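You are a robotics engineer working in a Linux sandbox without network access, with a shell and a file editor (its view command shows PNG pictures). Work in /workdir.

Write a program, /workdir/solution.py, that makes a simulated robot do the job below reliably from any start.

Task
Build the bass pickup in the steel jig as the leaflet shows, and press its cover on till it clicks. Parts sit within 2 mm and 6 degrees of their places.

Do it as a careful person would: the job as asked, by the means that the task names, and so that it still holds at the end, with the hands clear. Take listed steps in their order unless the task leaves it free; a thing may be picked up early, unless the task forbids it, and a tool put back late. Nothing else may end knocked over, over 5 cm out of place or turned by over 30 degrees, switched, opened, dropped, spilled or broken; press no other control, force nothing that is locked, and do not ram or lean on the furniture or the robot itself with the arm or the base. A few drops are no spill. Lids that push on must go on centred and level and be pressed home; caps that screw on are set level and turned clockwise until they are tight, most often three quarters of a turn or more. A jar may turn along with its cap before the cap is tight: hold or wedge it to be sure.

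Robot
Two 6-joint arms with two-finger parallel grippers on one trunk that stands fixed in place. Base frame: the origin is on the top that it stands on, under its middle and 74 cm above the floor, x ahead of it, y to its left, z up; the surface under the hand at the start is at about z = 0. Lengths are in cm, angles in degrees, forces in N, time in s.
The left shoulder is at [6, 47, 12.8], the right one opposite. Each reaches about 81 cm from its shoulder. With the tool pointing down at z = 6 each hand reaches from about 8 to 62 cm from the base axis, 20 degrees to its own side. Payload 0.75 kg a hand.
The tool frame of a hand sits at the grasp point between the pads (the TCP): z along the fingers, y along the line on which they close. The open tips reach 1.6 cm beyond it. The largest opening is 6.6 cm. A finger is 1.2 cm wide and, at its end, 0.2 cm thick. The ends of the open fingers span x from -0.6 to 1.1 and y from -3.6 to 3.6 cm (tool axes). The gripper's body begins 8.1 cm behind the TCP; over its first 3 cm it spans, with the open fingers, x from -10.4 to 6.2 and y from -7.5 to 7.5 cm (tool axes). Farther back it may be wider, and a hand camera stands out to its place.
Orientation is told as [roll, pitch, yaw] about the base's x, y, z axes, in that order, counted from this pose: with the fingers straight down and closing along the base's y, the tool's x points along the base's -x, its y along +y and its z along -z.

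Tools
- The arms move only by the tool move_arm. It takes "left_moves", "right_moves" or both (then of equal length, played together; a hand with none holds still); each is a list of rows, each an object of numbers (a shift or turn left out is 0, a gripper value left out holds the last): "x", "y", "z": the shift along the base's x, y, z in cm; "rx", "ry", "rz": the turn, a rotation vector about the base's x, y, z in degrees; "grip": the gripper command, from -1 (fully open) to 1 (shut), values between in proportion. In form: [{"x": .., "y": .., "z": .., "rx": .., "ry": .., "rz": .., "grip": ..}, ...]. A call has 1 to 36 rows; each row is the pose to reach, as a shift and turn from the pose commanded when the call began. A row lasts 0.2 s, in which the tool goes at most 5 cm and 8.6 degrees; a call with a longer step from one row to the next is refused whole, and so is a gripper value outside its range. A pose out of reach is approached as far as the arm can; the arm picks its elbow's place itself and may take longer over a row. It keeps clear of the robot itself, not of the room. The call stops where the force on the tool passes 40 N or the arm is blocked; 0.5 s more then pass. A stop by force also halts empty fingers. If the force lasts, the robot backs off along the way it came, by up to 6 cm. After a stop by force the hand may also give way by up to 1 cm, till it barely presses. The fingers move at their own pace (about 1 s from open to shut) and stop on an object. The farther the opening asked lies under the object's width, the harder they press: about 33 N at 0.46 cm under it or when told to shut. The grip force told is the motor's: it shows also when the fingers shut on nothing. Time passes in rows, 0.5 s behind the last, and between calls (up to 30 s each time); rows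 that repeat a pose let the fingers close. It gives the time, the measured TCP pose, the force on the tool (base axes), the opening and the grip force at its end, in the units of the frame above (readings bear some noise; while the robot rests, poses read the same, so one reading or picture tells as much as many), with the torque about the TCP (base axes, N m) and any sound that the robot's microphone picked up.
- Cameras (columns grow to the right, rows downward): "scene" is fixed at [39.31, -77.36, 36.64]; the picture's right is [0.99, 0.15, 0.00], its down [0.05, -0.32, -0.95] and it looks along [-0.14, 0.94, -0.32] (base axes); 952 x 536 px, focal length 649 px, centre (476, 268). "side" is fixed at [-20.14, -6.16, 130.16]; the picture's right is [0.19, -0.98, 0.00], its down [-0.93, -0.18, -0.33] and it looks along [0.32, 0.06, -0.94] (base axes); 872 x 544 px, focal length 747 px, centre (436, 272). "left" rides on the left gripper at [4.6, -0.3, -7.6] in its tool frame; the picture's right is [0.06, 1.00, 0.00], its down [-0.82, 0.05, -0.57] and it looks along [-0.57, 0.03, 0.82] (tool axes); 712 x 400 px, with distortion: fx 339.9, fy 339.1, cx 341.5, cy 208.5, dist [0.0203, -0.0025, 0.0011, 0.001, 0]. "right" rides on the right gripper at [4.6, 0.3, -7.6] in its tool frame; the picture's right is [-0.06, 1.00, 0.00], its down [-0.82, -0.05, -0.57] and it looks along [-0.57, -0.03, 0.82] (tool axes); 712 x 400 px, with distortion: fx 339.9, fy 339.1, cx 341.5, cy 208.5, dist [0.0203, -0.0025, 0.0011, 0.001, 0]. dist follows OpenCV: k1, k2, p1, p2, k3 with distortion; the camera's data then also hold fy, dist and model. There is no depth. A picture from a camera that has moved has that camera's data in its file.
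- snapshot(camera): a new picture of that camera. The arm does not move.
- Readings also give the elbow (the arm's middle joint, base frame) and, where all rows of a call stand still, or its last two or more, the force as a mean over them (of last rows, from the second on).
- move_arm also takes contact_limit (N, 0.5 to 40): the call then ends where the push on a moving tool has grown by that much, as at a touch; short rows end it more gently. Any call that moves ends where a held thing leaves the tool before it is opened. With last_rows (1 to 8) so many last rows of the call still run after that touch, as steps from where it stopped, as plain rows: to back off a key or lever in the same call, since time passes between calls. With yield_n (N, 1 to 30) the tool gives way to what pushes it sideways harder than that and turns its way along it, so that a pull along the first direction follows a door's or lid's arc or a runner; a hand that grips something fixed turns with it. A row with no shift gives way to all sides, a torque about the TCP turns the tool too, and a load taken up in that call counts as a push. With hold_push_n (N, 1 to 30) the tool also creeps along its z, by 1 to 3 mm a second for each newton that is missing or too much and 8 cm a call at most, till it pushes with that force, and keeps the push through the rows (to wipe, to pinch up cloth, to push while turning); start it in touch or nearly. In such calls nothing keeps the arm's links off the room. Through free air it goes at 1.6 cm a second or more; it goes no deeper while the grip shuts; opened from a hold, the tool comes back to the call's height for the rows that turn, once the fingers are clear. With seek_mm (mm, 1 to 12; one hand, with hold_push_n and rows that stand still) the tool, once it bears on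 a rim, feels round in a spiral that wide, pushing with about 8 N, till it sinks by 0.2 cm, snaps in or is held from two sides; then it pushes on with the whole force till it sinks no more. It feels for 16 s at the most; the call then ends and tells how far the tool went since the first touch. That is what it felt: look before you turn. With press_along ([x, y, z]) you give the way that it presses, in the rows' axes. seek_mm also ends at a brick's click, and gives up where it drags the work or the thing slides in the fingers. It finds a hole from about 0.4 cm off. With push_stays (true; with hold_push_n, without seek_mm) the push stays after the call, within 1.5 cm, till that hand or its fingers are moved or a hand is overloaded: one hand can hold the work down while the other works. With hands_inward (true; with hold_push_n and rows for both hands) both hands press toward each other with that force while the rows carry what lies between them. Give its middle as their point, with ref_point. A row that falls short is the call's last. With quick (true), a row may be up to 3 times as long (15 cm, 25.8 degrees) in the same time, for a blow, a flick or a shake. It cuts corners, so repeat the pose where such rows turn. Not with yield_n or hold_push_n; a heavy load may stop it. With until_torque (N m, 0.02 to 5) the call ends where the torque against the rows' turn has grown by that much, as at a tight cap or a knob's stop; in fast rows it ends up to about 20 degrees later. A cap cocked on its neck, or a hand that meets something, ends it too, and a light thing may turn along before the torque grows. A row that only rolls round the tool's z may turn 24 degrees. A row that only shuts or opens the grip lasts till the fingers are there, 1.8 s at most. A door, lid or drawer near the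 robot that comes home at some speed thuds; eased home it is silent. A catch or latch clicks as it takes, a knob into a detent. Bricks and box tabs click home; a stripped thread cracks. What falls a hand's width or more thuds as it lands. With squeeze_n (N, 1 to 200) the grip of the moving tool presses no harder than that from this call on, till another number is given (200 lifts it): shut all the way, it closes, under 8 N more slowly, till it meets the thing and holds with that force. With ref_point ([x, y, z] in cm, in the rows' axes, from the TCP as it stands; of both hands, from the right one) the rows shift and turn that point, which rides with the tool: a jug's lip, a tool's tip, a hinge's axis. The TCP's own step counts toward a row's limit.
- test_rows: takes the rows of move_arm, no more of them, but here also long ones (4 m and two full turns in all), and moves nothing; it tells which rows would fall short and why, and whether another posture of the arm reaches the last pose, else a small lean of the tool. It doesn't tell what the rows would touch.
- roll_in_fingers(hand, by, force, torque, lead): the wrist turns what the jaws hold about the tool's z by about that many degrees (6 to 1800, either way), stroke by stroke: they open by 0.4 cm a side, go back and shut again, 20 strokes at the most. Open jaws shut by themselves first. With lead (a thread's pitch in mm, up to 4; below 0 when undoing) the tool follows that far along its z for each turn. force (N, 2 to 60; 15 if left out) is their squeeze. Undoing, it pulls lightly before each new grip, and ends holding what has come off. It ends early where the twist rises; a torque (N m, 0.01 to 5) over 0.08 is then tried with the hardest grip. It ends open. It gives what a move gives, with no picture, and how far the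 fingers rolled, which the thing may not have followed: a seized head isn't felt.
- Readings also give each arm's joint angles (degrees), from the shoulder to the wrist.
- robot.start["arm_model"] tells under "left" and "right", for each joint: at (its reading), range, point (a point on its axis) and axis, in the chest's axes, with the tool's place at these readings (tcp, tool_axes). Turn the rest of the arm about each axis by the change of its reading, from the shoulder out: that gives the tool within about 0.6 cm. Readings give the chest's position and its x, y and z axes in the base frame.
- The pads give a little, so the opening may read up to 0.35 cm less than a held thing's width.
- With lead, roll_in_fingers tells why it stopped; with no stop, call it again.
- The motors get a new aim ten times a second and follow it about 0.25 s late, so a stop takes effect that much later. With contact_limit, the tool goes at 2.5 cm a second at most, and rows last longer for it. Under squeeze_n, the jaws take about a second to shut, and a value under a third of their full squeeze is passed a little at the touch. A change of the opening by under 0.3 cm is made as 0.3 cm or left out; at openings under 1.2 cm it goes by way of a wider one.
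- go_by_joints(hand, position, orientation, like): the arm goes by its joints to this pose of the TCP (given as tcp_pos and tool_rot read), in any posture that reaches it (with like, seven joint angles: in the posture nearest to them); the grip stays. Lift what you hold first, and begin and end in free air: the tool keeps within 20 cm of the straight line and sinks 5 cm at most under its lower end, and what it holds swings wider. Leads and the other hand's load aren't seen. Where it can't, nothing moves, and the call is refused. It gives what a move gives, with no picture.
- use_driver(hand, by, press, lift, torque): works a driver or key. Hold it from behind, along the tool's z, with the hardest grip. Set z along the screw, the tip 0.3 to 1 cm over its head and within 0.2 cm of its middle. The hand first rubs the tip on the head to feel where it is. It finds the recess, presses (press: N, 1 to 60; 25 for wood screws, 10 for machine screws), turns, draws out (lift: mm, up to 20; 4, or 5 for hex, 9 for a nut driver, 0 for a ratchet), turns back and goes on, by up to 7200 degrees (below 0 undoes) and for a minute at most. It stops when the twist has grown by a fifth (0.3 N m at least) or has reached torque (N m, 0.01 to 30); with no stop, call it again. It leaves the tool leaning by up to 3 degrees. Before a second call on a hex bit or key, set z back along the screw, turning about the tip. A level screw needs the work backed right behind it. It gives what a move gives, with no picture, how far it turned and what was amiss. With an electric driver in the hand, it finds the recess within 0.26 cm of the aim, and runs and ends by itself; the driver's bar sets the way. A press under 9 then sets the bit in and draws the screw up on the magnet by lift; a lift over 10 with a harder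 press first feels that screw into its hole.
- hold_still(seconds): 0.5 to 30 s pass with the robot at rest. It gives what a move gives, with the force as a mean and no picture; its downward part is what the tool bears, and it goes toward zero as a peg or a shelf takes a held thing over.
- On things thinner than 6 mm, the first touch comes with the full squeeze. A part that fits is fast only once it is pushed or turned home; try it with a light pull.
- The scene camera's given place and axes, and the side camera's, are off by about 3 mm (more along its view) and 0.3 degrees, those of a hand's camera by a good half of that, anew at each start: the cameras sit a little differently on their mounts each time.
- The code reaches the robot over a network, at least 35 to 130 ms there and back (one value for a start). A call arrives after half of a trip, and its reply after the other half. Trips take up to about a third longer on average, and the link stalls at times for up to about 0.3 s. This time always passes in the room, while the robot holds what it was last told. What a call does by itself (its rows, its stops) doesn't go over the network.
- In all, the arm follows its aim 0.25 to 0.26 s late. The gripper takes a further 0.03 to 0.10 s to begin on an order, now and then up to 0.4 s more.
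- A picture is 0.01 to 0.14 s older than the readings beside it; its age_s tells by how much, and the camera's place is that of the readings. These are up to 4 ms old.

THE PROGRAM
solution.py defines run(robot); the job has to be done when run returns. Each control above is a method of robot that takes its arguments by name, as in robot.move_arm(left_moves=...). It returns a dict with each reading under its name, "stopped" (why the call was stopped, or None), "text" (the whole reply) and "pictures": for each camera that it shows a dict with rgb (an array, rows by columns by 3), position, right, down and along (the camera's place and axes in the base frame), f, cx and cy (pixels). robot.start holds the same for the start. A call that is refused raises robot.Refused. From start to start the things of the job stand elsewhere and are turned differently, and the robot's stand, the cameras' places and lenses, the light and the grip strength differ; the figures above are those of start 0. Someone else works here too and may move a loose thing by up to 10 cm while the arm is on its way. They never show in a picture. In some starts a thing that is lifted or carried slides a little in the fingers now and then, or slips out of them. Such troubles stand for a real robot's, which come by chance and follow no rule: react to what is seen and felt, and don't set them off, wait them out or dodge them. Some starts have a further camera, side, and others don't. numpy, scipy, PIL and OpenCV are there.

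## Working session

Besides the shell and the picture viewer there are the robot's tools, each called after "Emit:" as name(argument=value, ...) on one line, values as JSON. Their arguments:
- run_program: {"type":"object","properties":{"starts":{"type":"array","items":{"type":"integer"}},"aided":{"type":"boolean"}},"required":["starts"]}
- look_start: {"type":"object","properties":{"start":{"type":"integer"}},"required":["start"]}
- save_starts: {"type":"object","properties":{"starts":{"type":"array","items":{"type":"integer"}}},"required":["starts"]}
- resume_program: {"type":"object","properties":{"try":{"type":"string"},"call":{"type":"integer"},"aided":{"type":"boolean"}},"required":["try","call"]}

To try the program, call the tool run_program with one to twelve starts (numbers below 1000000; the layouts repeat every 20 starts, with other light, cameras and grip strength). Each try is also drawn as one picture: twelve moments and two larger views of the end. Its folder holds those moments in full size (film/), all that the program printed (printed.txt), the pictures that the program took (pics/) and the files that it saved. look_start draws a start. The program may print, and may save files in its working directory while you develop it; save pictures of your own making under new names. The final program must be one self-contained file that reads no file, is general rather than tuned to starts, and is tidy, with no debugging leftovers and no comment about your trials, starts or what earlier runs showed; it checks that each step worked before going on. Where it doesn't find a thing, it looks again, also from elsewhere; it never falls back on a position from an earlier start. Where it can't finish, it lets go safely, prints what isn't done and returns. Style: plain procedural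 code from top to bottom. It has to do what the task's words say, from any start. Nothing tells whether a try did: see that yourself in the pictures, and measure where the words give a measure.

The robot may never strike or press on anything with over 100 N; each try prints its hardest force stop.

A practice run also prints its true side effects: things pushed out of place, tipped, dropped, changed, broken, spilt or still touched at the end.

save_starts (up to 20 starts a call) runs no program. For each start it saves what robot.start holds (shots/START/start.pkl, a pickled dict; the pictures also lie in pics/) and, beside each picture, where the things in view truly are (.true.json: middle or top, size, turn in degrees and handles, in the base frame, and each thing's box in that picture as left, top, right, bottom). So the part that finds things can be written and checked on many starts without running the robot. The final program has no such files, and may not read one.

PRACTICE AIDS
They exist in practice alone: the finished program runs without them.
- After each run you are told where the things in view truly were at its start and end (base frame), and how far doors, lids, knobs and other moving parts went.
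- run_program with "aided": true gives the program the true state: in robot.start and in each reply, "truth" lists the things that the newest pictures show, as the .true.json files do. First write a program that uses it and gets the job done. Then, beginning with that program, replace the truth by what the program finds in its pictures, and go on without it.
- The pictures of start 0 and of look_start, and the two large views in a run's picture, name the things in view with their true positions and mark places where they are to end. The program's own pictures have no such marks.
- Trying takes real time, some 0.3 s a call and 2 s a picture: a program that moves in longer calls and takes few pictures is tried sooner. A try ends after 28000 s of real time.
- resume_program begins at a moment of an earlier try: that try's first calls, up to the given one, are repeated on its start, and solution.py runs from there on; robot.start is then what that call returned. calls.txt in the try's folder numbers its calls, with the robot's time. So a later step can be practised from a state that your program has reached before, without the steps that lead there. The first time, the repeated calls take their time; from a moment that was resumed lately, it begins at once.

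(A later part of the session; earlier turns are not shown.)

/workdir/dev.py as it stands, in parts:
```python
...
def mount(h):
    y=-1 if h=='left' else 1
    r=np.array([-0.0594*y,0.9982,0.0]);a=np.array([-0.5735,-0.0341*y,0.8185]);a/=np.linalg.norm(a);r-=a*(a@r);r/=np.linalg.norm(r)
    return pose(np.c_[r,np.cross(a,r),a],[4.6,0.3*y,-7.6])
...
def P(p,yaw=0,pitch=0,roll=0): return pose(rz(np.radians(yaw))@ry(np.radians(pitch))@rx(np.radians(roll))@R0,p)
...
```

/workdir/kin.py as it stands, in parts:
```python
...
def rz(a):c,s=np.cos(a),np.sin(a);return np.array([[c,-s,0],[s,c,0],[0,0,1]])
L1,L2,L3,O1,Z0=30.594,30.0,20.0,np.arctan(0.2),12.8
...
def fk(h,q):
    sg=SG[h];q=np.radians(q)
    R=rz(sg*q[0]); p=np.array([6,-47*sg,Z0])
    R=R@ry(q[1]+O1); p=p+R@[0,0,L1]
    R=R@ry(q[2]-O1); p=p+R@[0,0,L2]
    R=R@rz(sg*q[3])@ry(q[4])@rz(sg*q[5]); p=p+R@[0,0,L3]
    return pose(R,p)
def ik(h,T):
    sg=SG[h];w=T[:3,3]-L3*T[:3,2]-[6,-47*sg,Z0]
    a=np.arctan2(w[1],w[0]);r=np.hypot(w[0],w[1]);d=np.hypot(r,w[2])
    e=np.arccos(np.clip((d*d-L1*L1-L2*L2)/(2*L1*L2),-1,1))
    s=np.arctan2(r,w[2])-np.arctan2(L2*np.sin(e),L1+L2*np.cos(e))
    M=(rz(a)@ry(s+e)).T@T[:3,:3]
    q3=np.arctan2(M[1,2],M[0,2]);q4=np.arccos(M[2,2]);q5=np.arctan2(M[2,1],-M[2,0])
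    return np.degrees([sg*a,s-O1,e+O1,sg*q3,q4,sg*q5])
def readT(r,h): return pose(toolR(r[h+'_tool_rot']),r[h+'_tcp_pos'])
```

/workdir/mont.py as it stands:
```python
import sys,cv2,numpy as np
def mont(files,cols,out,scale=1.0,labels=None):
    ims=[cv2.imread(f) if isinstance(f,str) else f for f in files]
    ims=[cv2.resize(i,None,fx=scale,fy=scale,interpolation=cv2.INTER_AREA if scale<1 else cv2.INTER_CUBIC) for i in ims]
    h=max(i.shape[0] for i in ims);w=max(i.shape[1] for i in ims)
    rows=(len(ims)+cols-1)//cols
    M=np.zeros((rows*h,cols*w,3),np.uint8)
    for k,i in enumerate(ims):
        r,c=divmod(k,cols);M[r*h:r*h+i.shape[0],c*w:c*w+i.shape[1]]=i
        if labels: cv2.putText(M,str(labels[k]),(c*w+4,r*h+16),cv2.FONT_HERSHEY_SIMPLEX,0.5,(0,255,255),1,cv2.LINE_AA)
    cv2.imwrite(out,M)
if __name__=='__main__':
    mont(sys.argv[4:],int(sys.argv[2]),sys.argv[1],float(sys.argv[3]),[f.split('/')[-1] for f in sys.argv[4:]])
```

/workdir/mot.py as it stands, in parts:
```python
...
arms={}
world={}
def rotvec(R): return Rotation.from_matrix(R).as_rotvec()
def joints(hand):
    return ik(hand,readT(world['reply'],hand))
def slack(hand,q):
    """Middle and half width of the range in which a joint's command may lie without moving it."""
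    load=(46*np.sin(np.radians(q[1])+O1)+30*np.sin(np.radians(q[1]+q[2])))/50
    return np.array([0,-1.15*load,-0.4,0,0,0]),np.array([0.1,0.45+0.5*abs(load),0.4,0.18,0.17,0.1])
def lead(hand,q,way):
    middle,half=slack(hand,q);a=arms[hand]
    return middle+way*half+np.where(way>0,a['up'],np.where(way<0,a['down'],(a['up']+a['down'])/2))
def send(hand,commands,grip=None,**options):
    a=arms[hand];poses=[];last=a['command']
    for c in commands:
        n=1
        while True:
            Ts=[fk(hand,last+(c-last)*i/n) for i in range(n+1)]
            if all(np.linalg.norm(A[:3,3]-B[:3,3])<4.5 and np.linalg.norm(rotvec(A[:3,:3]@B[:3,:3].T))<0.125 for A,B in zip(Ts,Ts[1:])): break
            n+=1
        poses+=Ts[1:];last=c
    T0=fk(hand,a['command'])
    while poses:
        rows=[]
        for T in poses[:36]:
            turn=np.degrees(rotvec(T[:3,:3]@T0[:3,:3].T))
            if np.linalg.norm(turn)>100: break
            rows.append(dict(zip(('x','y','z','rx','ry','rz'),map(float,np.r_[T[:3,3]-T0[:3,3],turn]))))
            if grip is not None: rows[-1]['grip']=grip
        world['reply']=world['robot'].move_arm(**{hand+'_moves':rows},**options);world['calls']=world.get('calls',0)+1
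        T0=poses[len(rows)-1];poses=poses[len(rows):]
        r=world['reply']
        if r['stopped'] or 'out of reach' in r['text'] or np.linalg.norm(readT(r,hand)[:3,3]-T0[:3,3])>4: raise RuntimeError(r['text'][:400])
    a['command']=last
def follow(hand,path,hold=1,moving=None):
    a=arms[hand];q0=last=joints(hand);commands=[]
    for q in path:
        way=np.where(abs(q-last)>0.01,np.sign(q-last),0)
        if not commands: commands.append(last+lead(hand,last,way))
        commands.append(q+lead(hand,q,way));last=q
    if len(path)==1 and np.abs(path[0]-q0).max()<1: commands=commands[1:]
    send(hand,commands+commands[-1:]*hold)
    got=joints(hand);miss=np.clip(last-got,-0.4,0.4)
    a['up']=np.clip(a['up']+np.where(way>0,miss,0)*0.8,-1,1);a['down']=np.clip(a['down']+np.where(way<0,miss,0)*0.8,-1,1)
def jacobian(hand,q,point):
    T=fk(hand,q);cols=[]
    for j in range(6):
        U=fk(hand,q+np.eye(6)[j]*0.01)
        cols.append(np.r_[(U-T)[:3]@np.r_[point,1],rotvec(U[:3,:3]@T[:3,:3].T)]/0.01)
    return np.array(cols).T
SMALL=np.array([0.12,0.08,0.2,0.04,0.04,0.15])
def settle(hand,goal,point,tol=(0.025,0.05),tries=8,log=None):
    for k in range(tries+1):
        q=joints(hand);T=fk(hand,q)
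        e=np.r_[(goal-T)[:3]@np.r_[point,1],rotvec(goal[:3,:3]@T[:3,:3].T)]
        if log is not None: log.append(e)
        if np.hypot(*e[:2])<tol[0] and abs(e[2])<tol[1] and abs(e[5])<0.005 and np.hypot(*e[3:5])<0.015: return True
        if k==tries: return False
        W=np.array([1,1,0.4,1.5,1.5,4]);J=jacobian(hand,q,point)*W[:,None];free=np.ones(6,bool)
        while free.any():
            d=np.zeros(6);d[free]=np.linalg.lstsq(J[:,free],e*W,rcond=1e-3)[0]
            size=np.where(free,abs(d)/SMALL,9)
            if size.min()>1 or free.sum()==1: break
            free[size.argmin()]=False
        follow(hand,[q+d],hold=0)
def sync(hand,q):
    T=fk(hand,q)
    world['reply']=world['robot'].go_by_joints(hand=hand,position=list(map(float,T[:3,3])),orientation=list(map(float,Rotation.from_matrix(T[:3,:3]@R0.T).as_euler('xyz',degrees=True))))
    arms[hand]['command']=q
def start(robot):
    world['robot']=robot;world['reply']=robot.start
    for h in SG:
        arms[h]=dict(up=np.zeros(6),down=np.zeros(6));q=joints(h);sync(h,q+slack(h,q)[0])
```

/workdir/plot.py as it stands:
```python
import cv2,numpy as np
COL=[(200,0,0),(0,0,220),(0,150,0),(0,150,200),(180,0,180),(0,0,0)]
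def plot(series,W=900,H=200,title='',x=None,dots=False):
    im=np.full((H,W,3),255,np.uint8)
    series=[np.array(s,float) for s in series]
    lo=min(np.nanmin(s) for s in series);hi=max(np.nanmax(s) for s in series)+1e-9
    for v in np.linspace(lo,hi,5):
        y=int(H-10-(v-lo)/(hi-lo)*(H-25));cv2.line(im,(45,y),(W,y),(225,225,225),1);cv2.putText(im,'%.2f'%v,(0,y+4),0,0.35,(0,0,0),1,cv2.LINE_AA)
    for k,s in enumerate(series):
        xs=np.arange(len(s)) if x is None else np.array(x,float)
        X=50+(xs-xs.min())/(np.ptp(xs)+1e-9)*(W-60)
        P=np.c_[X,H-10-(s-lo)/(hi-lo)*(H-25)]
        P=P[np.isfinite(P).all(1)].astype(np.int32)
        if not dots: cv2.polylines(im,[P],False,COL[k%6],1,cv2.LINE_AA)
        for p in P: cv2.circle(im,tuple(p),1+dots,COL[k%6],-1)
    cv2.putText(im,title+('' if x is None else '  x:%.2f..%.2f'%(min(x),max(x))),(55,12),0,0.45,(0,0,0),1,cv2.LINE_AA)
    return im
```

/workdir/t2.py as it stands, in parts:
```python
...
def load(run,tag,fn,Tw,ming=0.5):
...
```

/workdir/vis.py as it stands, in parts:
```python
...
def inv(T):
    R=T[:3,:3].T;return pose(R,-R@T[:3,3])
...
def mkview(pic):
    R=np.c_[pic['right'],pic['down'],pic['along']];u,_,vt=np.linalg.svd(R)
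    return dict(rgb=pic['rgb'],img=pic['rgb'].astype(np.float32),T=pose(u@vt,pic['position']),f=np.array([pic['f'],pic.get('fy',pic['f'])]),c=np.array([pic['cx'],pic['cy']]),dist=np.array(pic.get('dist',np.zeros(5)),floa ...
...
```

View /workdir/tmp/a.png

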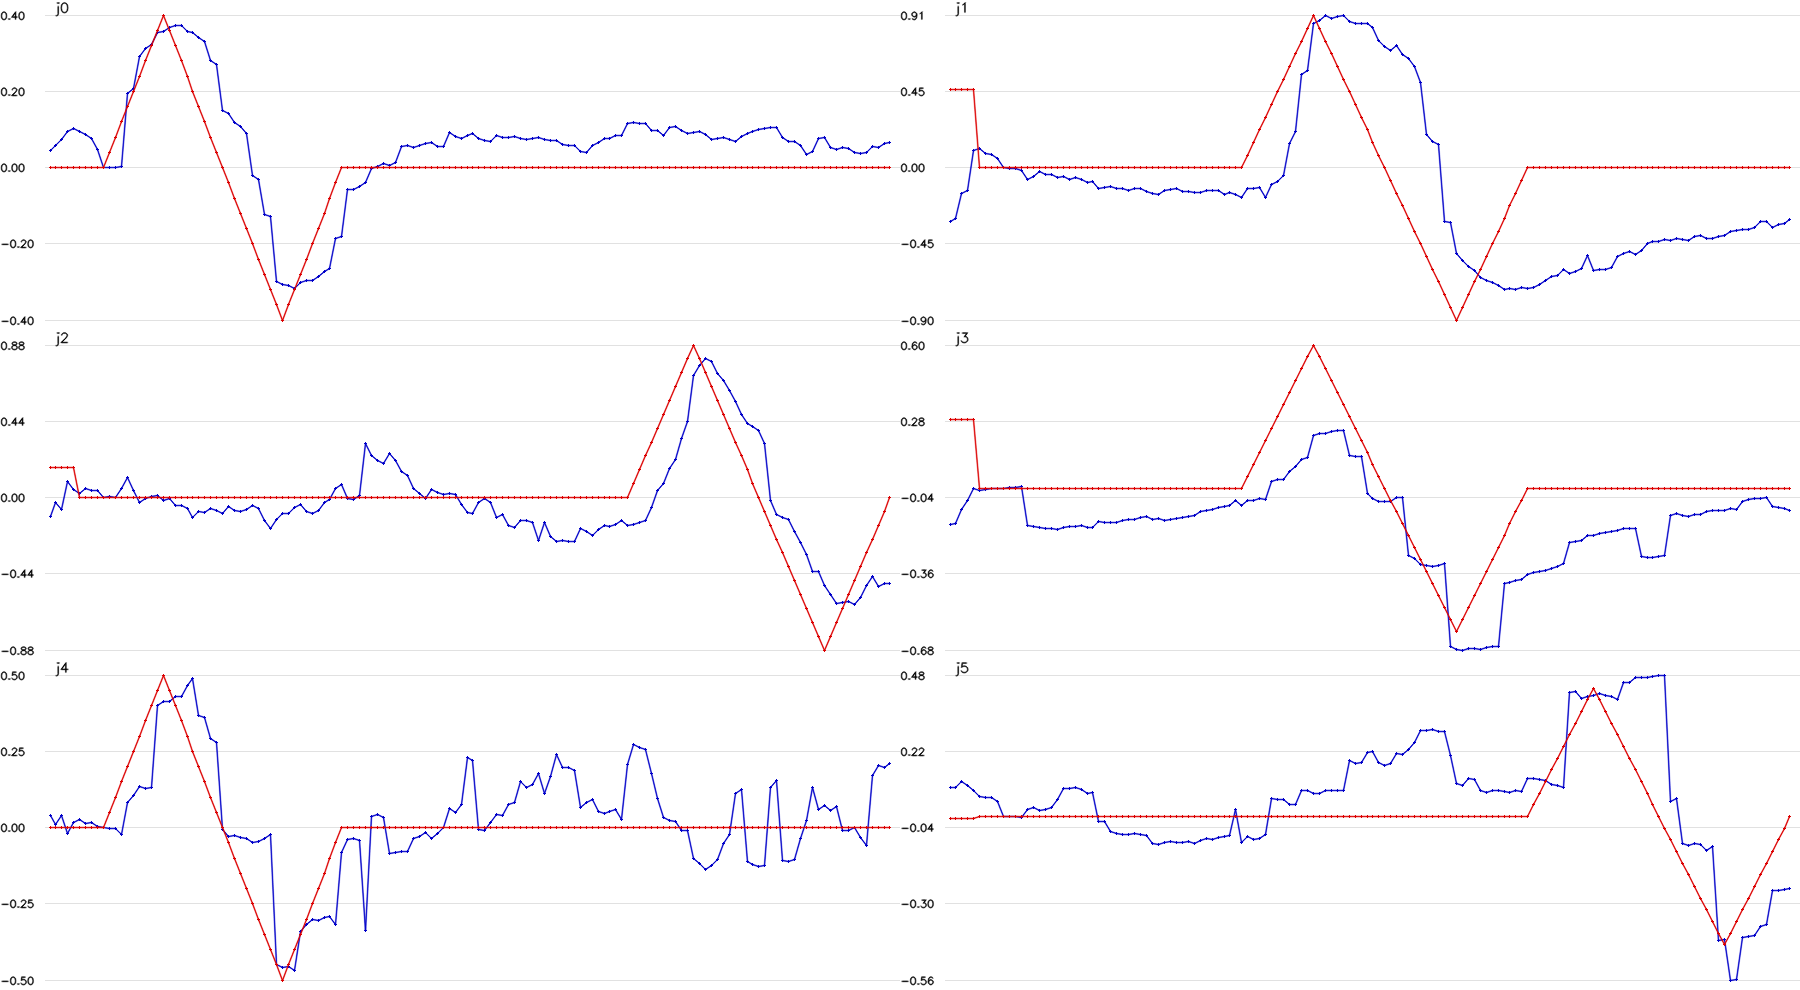

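```bash
cd /workdir; cat > solution.py <<'E'
import sys,time,pickle;sys.path.insert(0,'/workdir')
from mot import *
from dev import P,mount
from vis import mkview,inv
def run(robot):
    start(robot);h='right';out=[]
    follow('left',[ik('left',P([25,35,22]))])
    follow(h,[ik(h,P([25,-5,z],0,20)) for z in (16,12,10,9)])
    def rec(tag):
        p=robot.snapshot(camera=h)['pictures'][h]
        out.append((tag,arms[h]['command'].copy(),ik(h,mkview(p)['T']@inv(mount(h))),{k:v for k,v in world['reply'].items() if k!='pictures'}))
    q=joints(h);send(h,[q+slack(h,q)[0]])
    for js,st,n in (([4],[0.05],10),([3],[0.06],10),([2],[0.1],8)):
        for sg,m in ((1,n),(-1,2*n),(1,n)):
            for i in range(m):
                c=arms[h]['command'].copy();c[js]+=sg*np.array(st);send(h,[c]*8);rec('b')
    pickle.dump(out,open('o.pkl','wb'))
E
```

```text
(no output)
```

Emit:
run_program(starts=[0])

```text
start 0: the program ran to its end; ended at 278 s after 229 calls; force stops 0; side effects: none; picture: runs/014_start0/film.png
truly, at the start (base frame, cm): base plate middle [40.8, 23.5, 1.8], turned -90.0 degrees; ferrite bar middle [22.2, 23.5, 2.0], turned -90.0 degrees; wound coil middle [37.5, 13.8, 1.2], turned 6.0 degrees; ferrite bar middle [26.8, 23.5, 2.0], turned -90.0 degrees; wound coil middle [22.9, 32.6, 1.5], turned -70.0 degrees; pole piece middle [40.9, -21.9, 1.8], turned 163.0 degrees; pole piece middle [17.4, -20.8, 0.9], turned 127.0 degrees; pole piece middle [16.8, -24.7, 0.9], turned 5.0 degrees; pole piece middle [18.6, -32.4, 0.9], turned 89.0 degrees; pole piece middle [42.5, -15.5, 1.8], turned -98.0 degrees; pole piece middle [35.4, -20.3, 1.8], turned 56.0 degrees; pole piece middle [34.4, -25.7, 1.8], turned -50.0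 degrees; pole piece middle [34.0, -13.7, 1.8], turned -93.0 degrees; pickup cover middle [42.7, -8.5, 2.0], turned -91.0 degrees; pole board middle [32.8, -17.5, 0.7], turned -90.0 degrees; steel pickup jig middle [30.0, 3.0, 1.0], turned -90.0 degrees
truly, at the end (base frame, cm): base plate middle [40.8, 23.5, 1.8], turned -90.0 degrees; ferrite bar middle [22.2, 23.5, 2.0], turned -90.0 degrees; wound coil middle [37.5, 13.8, 1.2], turned 6.0 degrees; ferrite bar middle [26.8, 23.5, 2.0], turned -90.0 degrees; wound coil middle [22.9, 32.6, 1.5], turned -70.0 degrees; pole piece middle [40.9, -21.9, 1.8], turned 163.0 degrees; pole piece middle [17.4, -20.8, 0.9], turned 127.0 degrees; pole piece middle [16.8, -24.7, 0.9], turned 5.0 degrees; pole piece middle [18.6, -32.4, 0.9], turned 89.0 degrees; pole piece middle [42.5, -15.5, 1.8], turned -98.0 degrees; pole piece middle [35.4, -20.3, 1.8], turned 56.0 degrees; pole piece middle [34.4, -25.7, 1.8], turned -50.0 degrees; pole piece middle [34.0, -13.7, 1.8], turned -93.0 degrees; pickup cover middle [42.7, -8.5, 2.0], turned -91.0 degrees; steel pickup jig middle [30.0, 3.0, 1.0], turned -90.0 degrees; pole board middle [32.8, -17.5, 0.7], turned -90.0 degrees
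```

```bash
cd /workdir; cat > t4.py <<'E'
import pickle,numpy as np,glob
from plot import plot
from mont import mont
from mot import *
np.set_printoptions(suppress=True,precision=3,linewidth=200)
o=pickle.load(open(sorted(glob.glob('runs/*/o.pkl'))[-1],'rb'));h='right'
c=np.array([a[1] for a in o]);q=np.array([a[2] for a in o]);tau=[]
for a in o:
    r=a[3];J=jacobian(h,a[2],[0,0,0])*180/np.pi;J[:3]/=100
    tau.append(J.T@np.r_[r.get('right_mean force',r['right_force']),r['right_ft_torque']])
tau=np.array(tau);ims=[]
for j in range(6):
    k=np.polyfit((c-q)[:,j],tau[:,j],1);print(j,k[0]*57.3,k[1])
    kp=[43,160,160,70,37,10][j]
    est=q[:,j]-np.degrees(tau[:,j]/kp);
    ims.append(plot([q[:,j]-c[0,j],c[:,j]-c[0,j],est-np.mean(est-c[:,j])-c[0,j]],W=900,H=330,title='j%d'%j))
mont(ims,2,'tmp/a.png')
E
python3 t4.py
```

```text
0 16.040534235871345 -7.861717705600814e-05
1 -26.097019564474007 -0.38001625958929697
2 -188.324974898383 -1.733113260999561
3 -21.146083932957776 0.03726905623919437
4 -114.48053053235317 0.20361499940180683
5 1.6217163175406508 0.0032619490800124646
```

View /workdir/tmp/a.png

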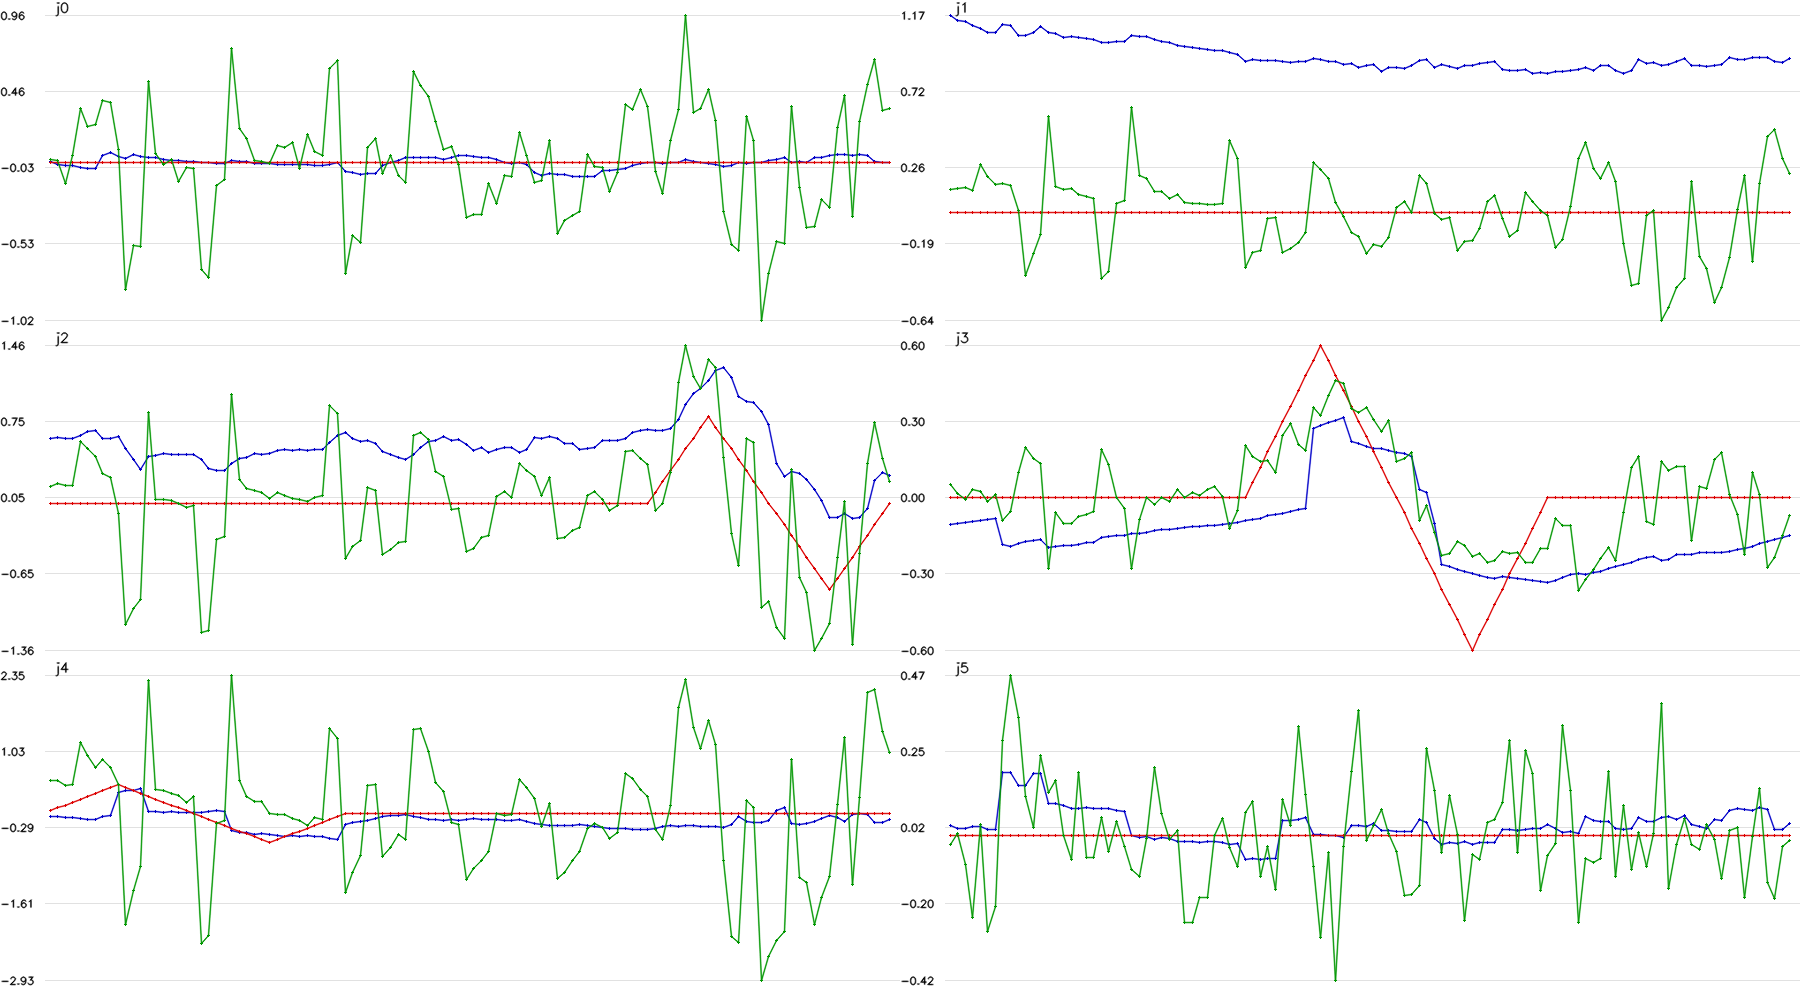

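```bash
cd /workdir; cat > solution.py <<'E'
import sys,time,pickle;sys.path.insert(0,'/workdir')
from mot import *
from dev import P,mount
from vis import mkview,inv
def run(robot):
    start(robot);h='right';out=[]
    follow('left',[ik('left',P([25,35,22]))])
    follow(h,[ik(h,P([25,-5,z],0,20)) for z in (16,12,10,9)])
    def rec(tag):
        p=robot.snapshot(camera=h)['pictures'][h]
        out.append((tag,arms[h]['command'].copy(),ik(h,mkview(p)['T']@inv(mount(h))),{k:v for k,v in world['reply'].items() if k!='pictures'}))
    q=joints(h);send(h,[q+slack(h,q)[0]])
    for tw in ([0,0,0,0,0,1.5],[0,0.35,0,0,0,0],[0,0,0,0,0,4]):
        tw=np.array(tw)
        for sg,m in ((1,8),(-1,16),(1,8)):
            for i in range(m):
                c=arms[h]['command'].copy();c+=sg*np.array([0.03,0,0,0.06,0.05,0]);send(h,[c+tw,c-tw,c+tw,c,c]);rec('b')
    pickle.dump(out,open('o.pkl','wb'))
E
sed -i 's/,est-np.mean(est-c\[:,j\])-c\[0,j\]//' t4.py
```

```text
(no output)
```

Emit:
run_program(starts=[0])

```text
start 0: the program ran to its end; ended at 195 s after 197 calls; force stops 0; side effects: none; picture: runs/015_start0/film.png
truly, at the start (base frame, cm): base plate middle [40.8, 23.5, 1.8], turned -90.0 degrees; ferrite bar middle [22.2, 23.5, 2.0], turned -90.0 degrees; wound coil middle [37.5, 13.8, 1.2], turned 6.0 degrees; ferrite bar middle [26.8, 23.5, 2.0], turned -90.0 degrees; wound coil middle [22.9, 32.6, 1.5], turned -70.0 degrees; pole piece middle [40.9, -21.9, 1.8], turned 163.0 degrees; pole piece middle [17.4, -20.8, 0.9], turned 127.0 degrees; pole piece middle [16.8, -24.7, 0.9], turned 5.0 degrees; pole piece middle [18.6, -32.4, 0.9], turned 89.0 degrees; pole piece middle [42.5, -15.5, 1.8], turned -98.0 degrees; pole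 piece middle [35.4, -20.3, 1.8], turned 56.0 degrees; pole piece middle [34.4, -25.7, 1.8], turned -50.0 degrees; pole piece middle [34.0, -13.7, 1.8], turned -93.0 degrees; pickup cover middle [42.7, -8.5, 2.0], turned -91.0 degrees; pole board middle [32.8, -17.5, 0.7], turned -90.0 degrees; steel pickup jig middle [30.0, 3.0, 1.0], turned -90.0 degrees
truly, at the end (base frame, cm): base plate middle [40.8, 23.5, 1.8], turned -90.0 degrees; ferrite bar middle [22.2, 23.5, 2.0], turned -90.0 degrees; wound coil middle [37.5, 13.8, 1.2], turned 6.0 degrees; ferrite bar middle [26.8, 23.5, 2.0], turned -90.0 degrees; wound coil middle [22.9, 32.6, 1.5], turned -70.0 degrees; pole piece middle [40.9, -21.9, 1.8], turned 163.0 degrees; pole piece middle [17.4, -20.8, 0.9], turned 127.0 degrees; pole piece middle [16.8, -24.7, 0.9], turned 5.0 degrees; pole piece middle [18.6, -32.4, 0.9], turned 89.0 degrees; pole piece middle [42.5, -15.5, 1.8], turned -98.0 degrees; pole piece middle [35.4, -20.3, 1.8], turned 56.0 degrees; pole piece middle [34.4, -25.7, 1.8], turned -50.0 degrees; pole piece middle [34.0, -13.7, 1.8], turned -93.0 degrees; pickup cover middle [42.7, -8.5, 2.0], turned -91.0 degrees; steel pickup jig middle [30.0, 3.0, 1.0], turned -90.0 degrees; pole board middle [32.8, -17.5, 0.7], turned -90.0 degrees
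```

```bash
cd /workdir; python3 t4.py >/dev/null
```

```text
(no output)
```

View /workdir/tmp/a.png

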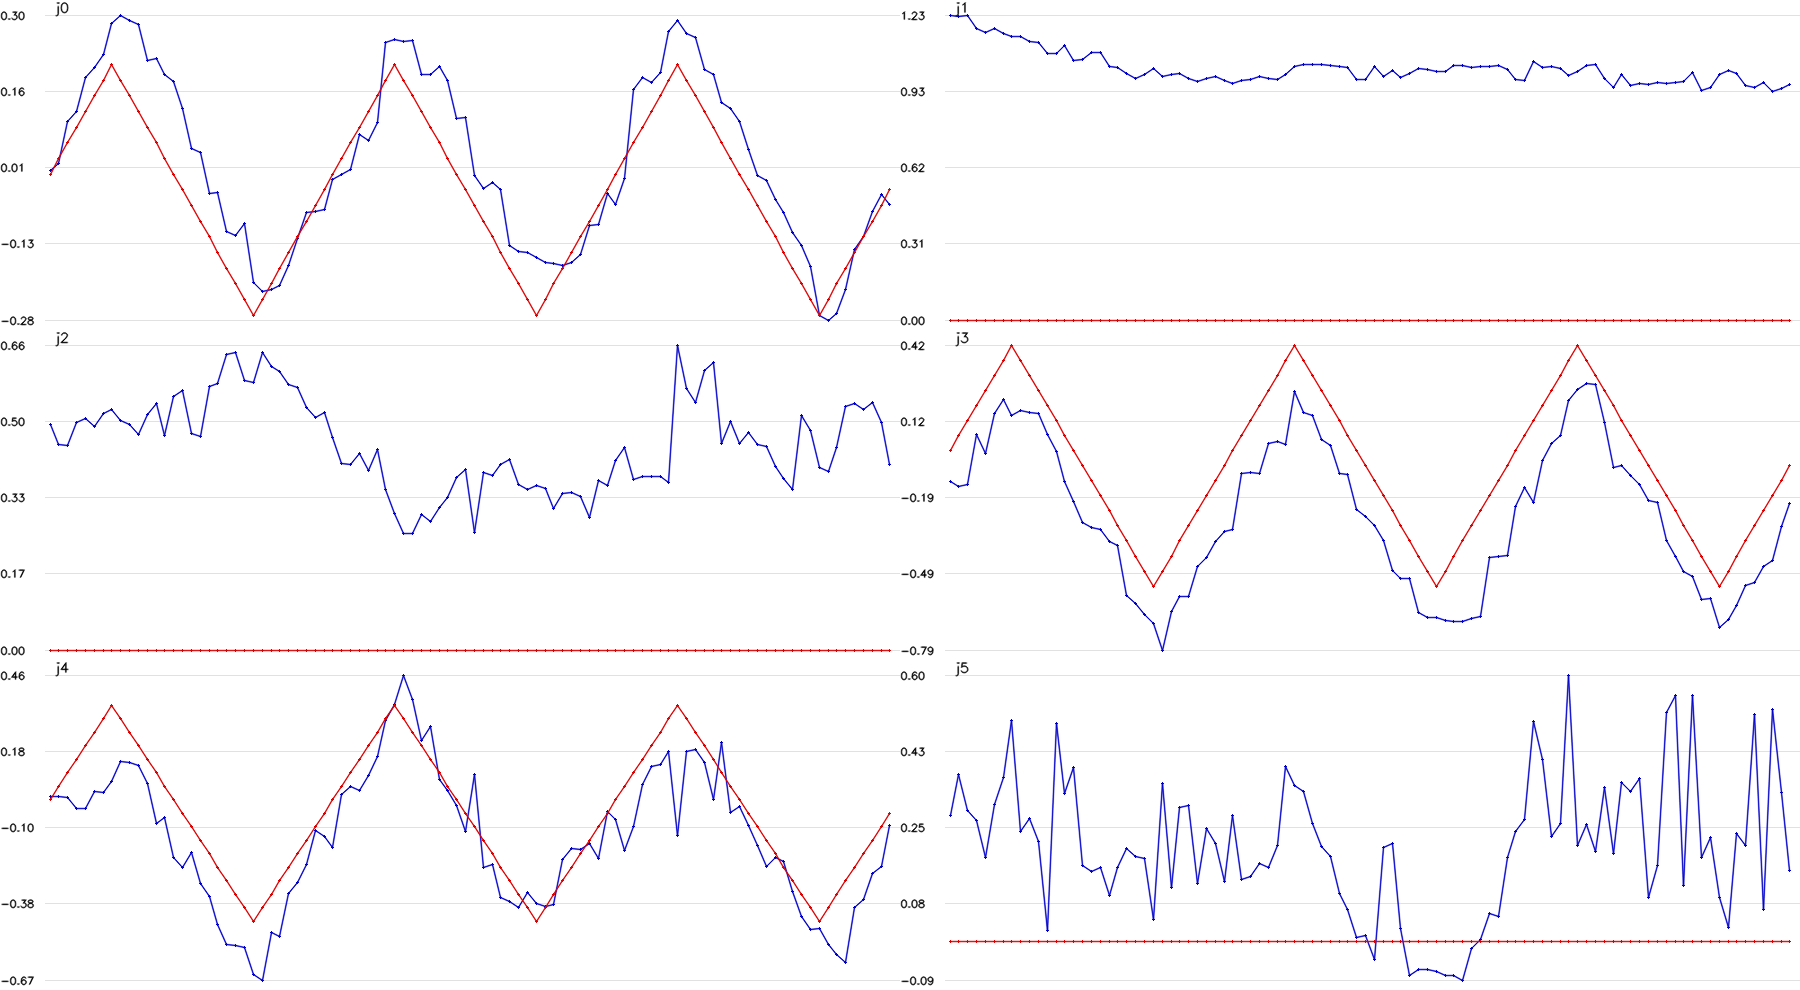

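```bash
cd /workdir; cat > t5.py <<'E'
import pickle,numpy as np,glob
from plot import plot
from mont import mont
from mot import *
ims=[]
for f in sorted(glob.glob('runs/*/o.pkl'))[-2:]:
    o=pickle.load(open(f,'rb'));h='right'
    C=np.array([fk(h,a[1]) for a in o]);Q=np.array([fk(h,a[2]) for a in o])
    R=rz(np.radians(o[0][1][0]));c=10*C[:,:3,3]@R;q=10*Q[:,:3,3]@R
    for j in range(3): ims.append(plot([q[:,j]-q[:,j].mean(),c[:,j]-c[:,j].mean(),(q-c)[:,j]-(q-c)[:,j].mean()],W=620,H=330,title='rtz'[j]))
mont(ims,3,'tmp/a.png')
E
python3 t5.py
```

```text
(no output)
```

View /workdir/tmp/a.png

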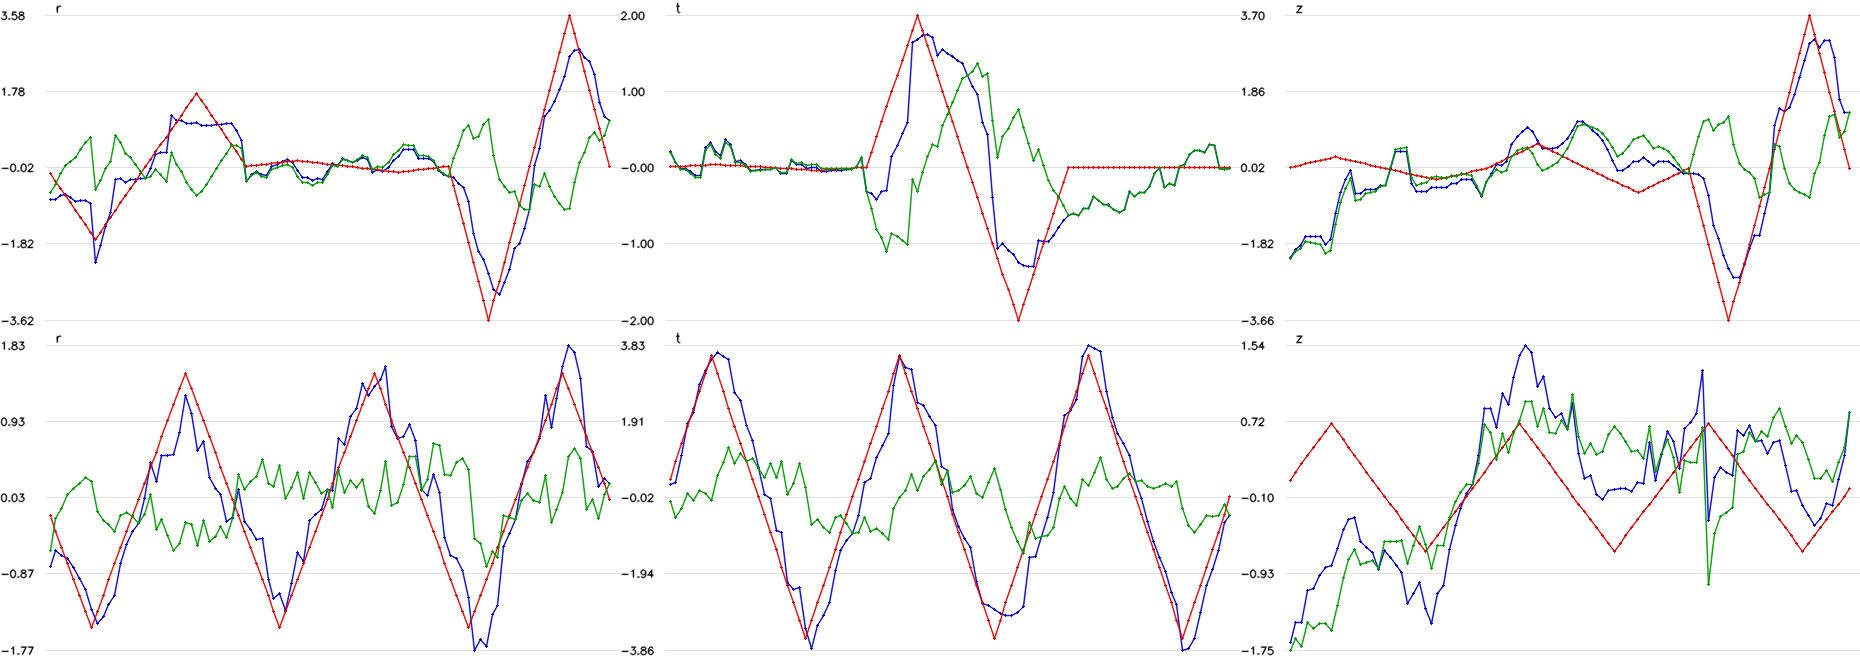

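```bash
cd /workdir
python3 - <<'E'
s=open('mot.py').read()
a=s.index('def slack');b=s.index('def send');c=s.index('def follow');d=s.index('def jacobian');e=s.index('SMALL=');f=s.index('def sync')
s=s[:a]+'''def slack(hand,q):
    load=(46*np.sin(np.radians(q[1])+O1)+30*np.sin(np.radians(q[1]+q[2])))/50
    return np.array([0,-0.95*load,-0.4,0,0,0]),np.array([0.04,0.45+0.5*abs(load),0.17,0.05,0.03,0.08])
'''+s[b:c]+'''def follow(hand,path):
    a=arms[hand];last=joints(hand);commands=[]
    for q in path:
        moving=abs(q-last)>0.005
        a['way']=np.where(moving,np.sign(q-last),a['way']*[1,0,1,1,1,1])
        middle,half=slack(hand,q);lead=middle+a['bias']+a['way']*half
        lead[1]+=a['edge'][a['way'][1]]
        if not commands and a['way'][1]: commands.append(last+lead)
        commands.append(q+lead);last=q
    rest=commands[-1].copy();rest[1]=last[1]+middle[1];twitch=np.array([0,0.3,0,0,0,0])
    send(hand,(commands+commands[-1:]*2 if a['way'][1] else commands[:-1])+[rest-twitch,rest+twitch,rest-twitch,rest])
    miss=np.clip(last-joints(hand),-0.5,0.5)
    a['bias']=np.clip(a['bias']+miss*[1,0,1,1,1,1],-0.8,0.8)
    if a['way'][1]: a['edge'][a['way'][1]]=np.clip(a['edge'][a['way'][1]]+0.7*miss[1],-1,1)
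'''+s[d:e]+'''def settle(hand,goal,point,tol=(0.025,0.05),tries=8,log=None):
    for k in range(tries+1):
        q=joints(hand);T=fk(hand,q)
        e=np.r_[(goal-T)[:3]@np.r_[point,1],rotvec(goal[:3,:3]@T[:3,:3].T)]
        if log is not None: log.append(e)
        if np.hypot(*e[:2])<tol[0] and abs(e[2])<tol[1] and abs(e[5])<0.007 and np.hypot(*e[3:5])<0.02: return True
        if k==tries: return False
        W=np.array([1,1,0.4,1.5,1.5,4]);J=jacobian(hand,q,point)*W[:,None];free=np.ones(6,bool)
        d=np.linalg.solve(J,e*W);free[1]=abs(d[1])>0.3
        for j,least in ((1,0.3),(2,0.07),(0,0.06)):
            if abs(d[j])<least:
                free[j]=False;d=np.zeros(6);d[free]=np.linalg.lstsq(J[:,free],e*W,rcond=None)[0]
        follow(hand,[q+d*(1 if free[1] else 0.85)])
'''+s[f:].replace("dict(up=np.zeros(6),down=np.zeros(6))","dict(bias=np.zeros(6),way=np.zeros(6),edge={-1:0,0:0,1:0})")
open('mot.py','w').write(s)
E
cat > solution.py <<'E'
import sys,time;sys.path.insert(0,'/workdir')
from mot import *
from dev import P
np.set_printoptions(suppress=True,precision=1,linewidth=200)
def run(robot):
    start(robot);rng=np.random.default_rng(1);t=time.time()
    follow('left',[ik('left',P([25,35,22]))])
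    for k in range(10):
        h='right';p=np.array([rng.uniform(22,32),rng.uniform(-8,4),7]);yaw=rng.choice([-90,-30,-60]);pitch=22
        pt=np.array([0,0,2.5])
        follow(h,[ik(h,P(p+[0,-15,8],0,pitch))])
        follow(h,[ik(h,P(p+[0,0,z],yaw,pitch)) for z in (7,5,4,3.3,3)])
        follow(h,[ik(h,P(p+[0,0,z],yaw,pitch)) for z in (2,1.2,0.8,0.6)])
        log=[];ok=settle(h,P(p+[0,0,0.6],yaw,pitch),pt,log=log)
        l2=[];ok2=settle(h,P(p+[0,0,0.15],yaw,pitch),pt,log=l2)
        q=readT(robot.hold_still(seconds=3),h)
        print('%.0f'%joints(h)[2],' '.join('%.1f/%.1f'%(10*np.hypot(*e[:2]),10*e[2]) for e in log),'|',' '.join('%.1f/%.1f'%(10*np.hypot(*e[:2]),10*e[2]) for e in l2[1:]),'creep',10*(q-readT(world['reply'],h))[:3,3])
    print(time.time()-t,world['calls'],arms['right']['bias']*10,arms['right']['edge'])
E
```

```text
(no output)
```

Emit:
run_program(starts=[0])

```text
start 0: the program ran to its end; ended at 337 s after 162 calls; force stops 0; side effects: none; picture: runs/016_start0/film.png
truly, at the start (base frame, cm): base plate middle [40.8, 23.5, 1.8], turned -90.0 degrees; ferrite bar middle [22.2, 23.5, 2.0], turned -90.0 degrees; wound coil middle [37.5, 13.8, 1.2], turned 6.0 degrees; ferrite bar middle [26.8, 23.5, 2.0], turned -90.0 degrees; wound coil middle [22.9, 32.6, 1.5], turned -70.0 degrees; pole piece middle [40.9, -21.9, 1.8], turned 163.0 degrees; pole piece middle [17.4, -20.8, 0.9], turned 127.0 degrees; pole piece middle [16.8, -24.7, 0.9], turned 5.0 degrees; pole piece middle [18.6, -32.4, 0.9], turned 89.0 degrees; pole piece middle [42.5, -15.5, 1.8], turned -98.0 degrees; pole piece middle [35.4, -20.3, 1.8], turned 56.0 degrees; pole piece middle [34.4, -25.7, 1.8], turned -50.0 degrees; pole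 piece middle [34.0, -13.7, 1.8], turned -93.0 degrees; pickup cover middle [42.7, -8.5, 2.0], turned -91.0 degrees; pole board middle [32.8, -17.5, 0.7], turned -90.0 degrees; steel pickup jig middle [30.0, 3.0, 1.0], turned -90.0 degrees
truly, at the end (base frame, cm): base plate middle [40.8, 23.5, 1.8], turned -90.0 degrees; ferrite bar middle [22.2, 23.5, 2.0], turned -90.0 degrees; wound coil middle [37.5, 13.8, 1.2], turned 6.0 degrees; ferrite bar middle [26.8, 23.5, 2.0], turned -90.0 degrees; wound coil middle [22.9, 32.6, 1.5], turned -70.0 degrees; pole piece middle [40.9, -21.9, 1.8], turned 163.0 degrees; pole piece middle [17.4, -20.8, 0.9], turned 127.0 degrees; pole piece middle [16.8, -24.7, 0.9], turned 5.0 degrees; pole piece middle [18.6, -32.4, 0.9], turned 89.0 degrees; pole piece middle [42.5, -15.5, 1.8], turned -98.0 degrees; pole piece middle [35.4, -20.3, 1.8], turned 56.0 degrees; pole piece middle [34.4, -25.7, 1.8], turned -50.0 degrees; pole piece middle [34.0, -13.7, 1.8], turned -93.0 degrees; pickup cover middle [42.7, -8.5, 2.0], turned -91.0 degrees; steel pickup jig middle [30.0, 3.0, 1.0], turned -90.0 degrees; pole board middle [32.8, -17.5, 0.7], turned -90.0 degrees
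82 0.6/-2.0 0.7/-1.6 0.3/-0.3 0.9/0.6 0.9/0.2 1.3/-0.3 0.6/0.2 0.5/-0.3 0.5/0.0 | 0.2/-0.4 creep [ 0.1  0.  -0.1]
94 0.3/1.1 1.5/1.3 0.5/0.7 0.5/-0.3 0.6/-0.4 0.7/-0.4 0.7/-0.5 0.5/-0.5 1.2/0.4 | 0.5/-0.2 1.9/0.9 1.1/0.1 0.2/-0.0 creep [0.2 0.  0. ]
87 1.1/-0.2 0.8/0.4 0.3/0.5 0.1/0.4 | 0.6/-1.7 0.5/-1.0 0.3/-0.7 0.5/1.1 0.7/1.0 0.6/0.8 0.6/0.7 0.8/-0.1 creep [0.3 0.9 0.7]
90 0.2/-0.7 0.3/-0.3 0.8/0.1 0.2/0.7 0.3/0.6 0.6/0.0 0.3/-0.6 0.5/0.5 0.6/0.0 | 0.9/-1.3 0.4/-0.4 0.3/-0.4 1.0/-0.4 0.3/0.2 0.4/0.4 0.5/0.4 0.2/0.1 creep [0.3 0.6 0.7]
82 0.7/-2.2 0.3/-0.3 0.5/-0.2 1.0/0.2 0.9/0.2 0.9/-0.1 1.5/0.3 0.6/0.1 0.6/0.1 | 0.6/0.5 1.0/0.3 0.6/-0.3 0.7/-0.3 0.7/-0.3 0.3/-0.1 0.5/-0.1 0.8/-0.2 creep [ 0.  -0.1 -0.1]
97 0.5/-1.5 0.6/-0.5 0.7/0.6 0.1/0.4 | 0.3/-0.9 0.6/0.1 0.6/0.1 0.7/0.8 0.4/0.5 0.4/0.2 0.3/-0.2 0.8/-0.3 creep [0.5 0.3 0.5]
88 0.3/-0.1 0.7/-0.1 0.4/-0.7 0.5/-0.7 0.8/-0.0 0.3/1.0 1.3/0.9 0.4/-0.0 0.8/-0.3 | 0.2/-0.5 0.4/-0.5 0.3/0.7 1.0/0.6 0.2/0.0 creep [0.6 0.7 1. ]
88 0.3/0.0 0.5/0.1 1.0/-0.0 0.9/-0.2 0.8/-0.1 0.3/0.3 1.4/-0.4 0.5/-0.1 0.4/0.0 | 0.8/1.7 0.9/2.9 0.8/-0.0 0.4/-0.2 0.6/-0.1 0.9/0.0 0.5/-0.1 0.5/0.6 creep [-0.1 -0.5 -0.4]
78 0.2/-0.3 | 0.3/-0.4 0.6/0.2 0.8/0.1 0.8/0.0 0.1/0.0 creep [ 0.  -0.4 -0.3]
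42 1.5/1.9 1.0/-2.2 0.2/0.3 | 1.0/2.4 0.4/-2.4 0.1/0.5 0.9/0.4 0.6/0.4 0.6/-0.3 1.8/-2.3 1.1/-0.8 creep [-0.1  0.2 -0.2]
290.1839165687561 150 [ 0.2  0.   2.7  2.1 -3.  -0.4] {-1: np.float64(-0.4446035957666665), 0: 0, 1: np.float64(-0.1523047855334564)}
```

```bash
cd /workdir; cat > solution.py <<'E'
import sys,time,pickle;sys.path.insert(0,'/workdir')
from mot import *
from dev import P,mount
def run(robot):
    start(robot);h='right';out=[];rng=np.random.default_rng(0)
    follow('left',[ik('left',P([25,35,22]))])
    follow(h,[ik(h,P([25,-5,z],-50,20)) for z in (16,12,10,9)])
    world['reply']=robot.hold_still(seconds=15)
    c0=arms[h]['command'].copy();E=np.eye(6)
    def dz(c,z):
        T=fk(h,c);T[2,3]+=z;return ik(h,T)
    pats=[lambda c:[c],lambda c:[c+E[5]*1.5,c],lambda c:[c+E[5]*.8,c-E[5]*.8,c+E[5]*.8,c],lambda c:[c-E[1]*.3,c],lambda c:[c-E[1]*.7,c],lambda c:[c+E[1]*.7,c],lambda c:[dz(c,.4),c]]
    for k,p in enumerate(pats):
        for i in range(20):
            c=c0+(rng.normal(size=6)*[0.06,0,0,0,0.15,0] if i>=8 else 0)
            send(h,p(c)+[c]);out.append((k,c,readT(world['reply'],h),world['reply']['time']))
    pickle.dump(out,open('o.pkl','wb'))
E
cat > t5.py <<'E'
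import pickle,numpy as np,glob
from plot import plot
from mont import mont
from mot import *
ims=[]
o=pickle.load(open(sorted(glob.glob('runs/*/o.pkl'))[-1],'rb'));h='right'
C=np.array([fk(h,a[1]) for a in o]);Q=np.array([a[2] for a in o])
R=rz(np.radians(o[0][1][0]));c=10*C[:,:3,3]@R;q=10*Q[:,:3,3]@R
for j in range(3): ims.append(plot([q[:,j]-q[0,j],c[:,j]-c[0,j]],W=1500,H=250,title='rtz'[j]))
e=np.degrees([rotvec(a[:3,:3]@b[:3,:3].T)@R for a,b in zip(Q,C)])
ims.append(plot(list((e-e[0]).T),W=1500,H=250,title='rot err'))
mont(ims,1,'tmp/a.png')
E
```

```text
(no output)
```

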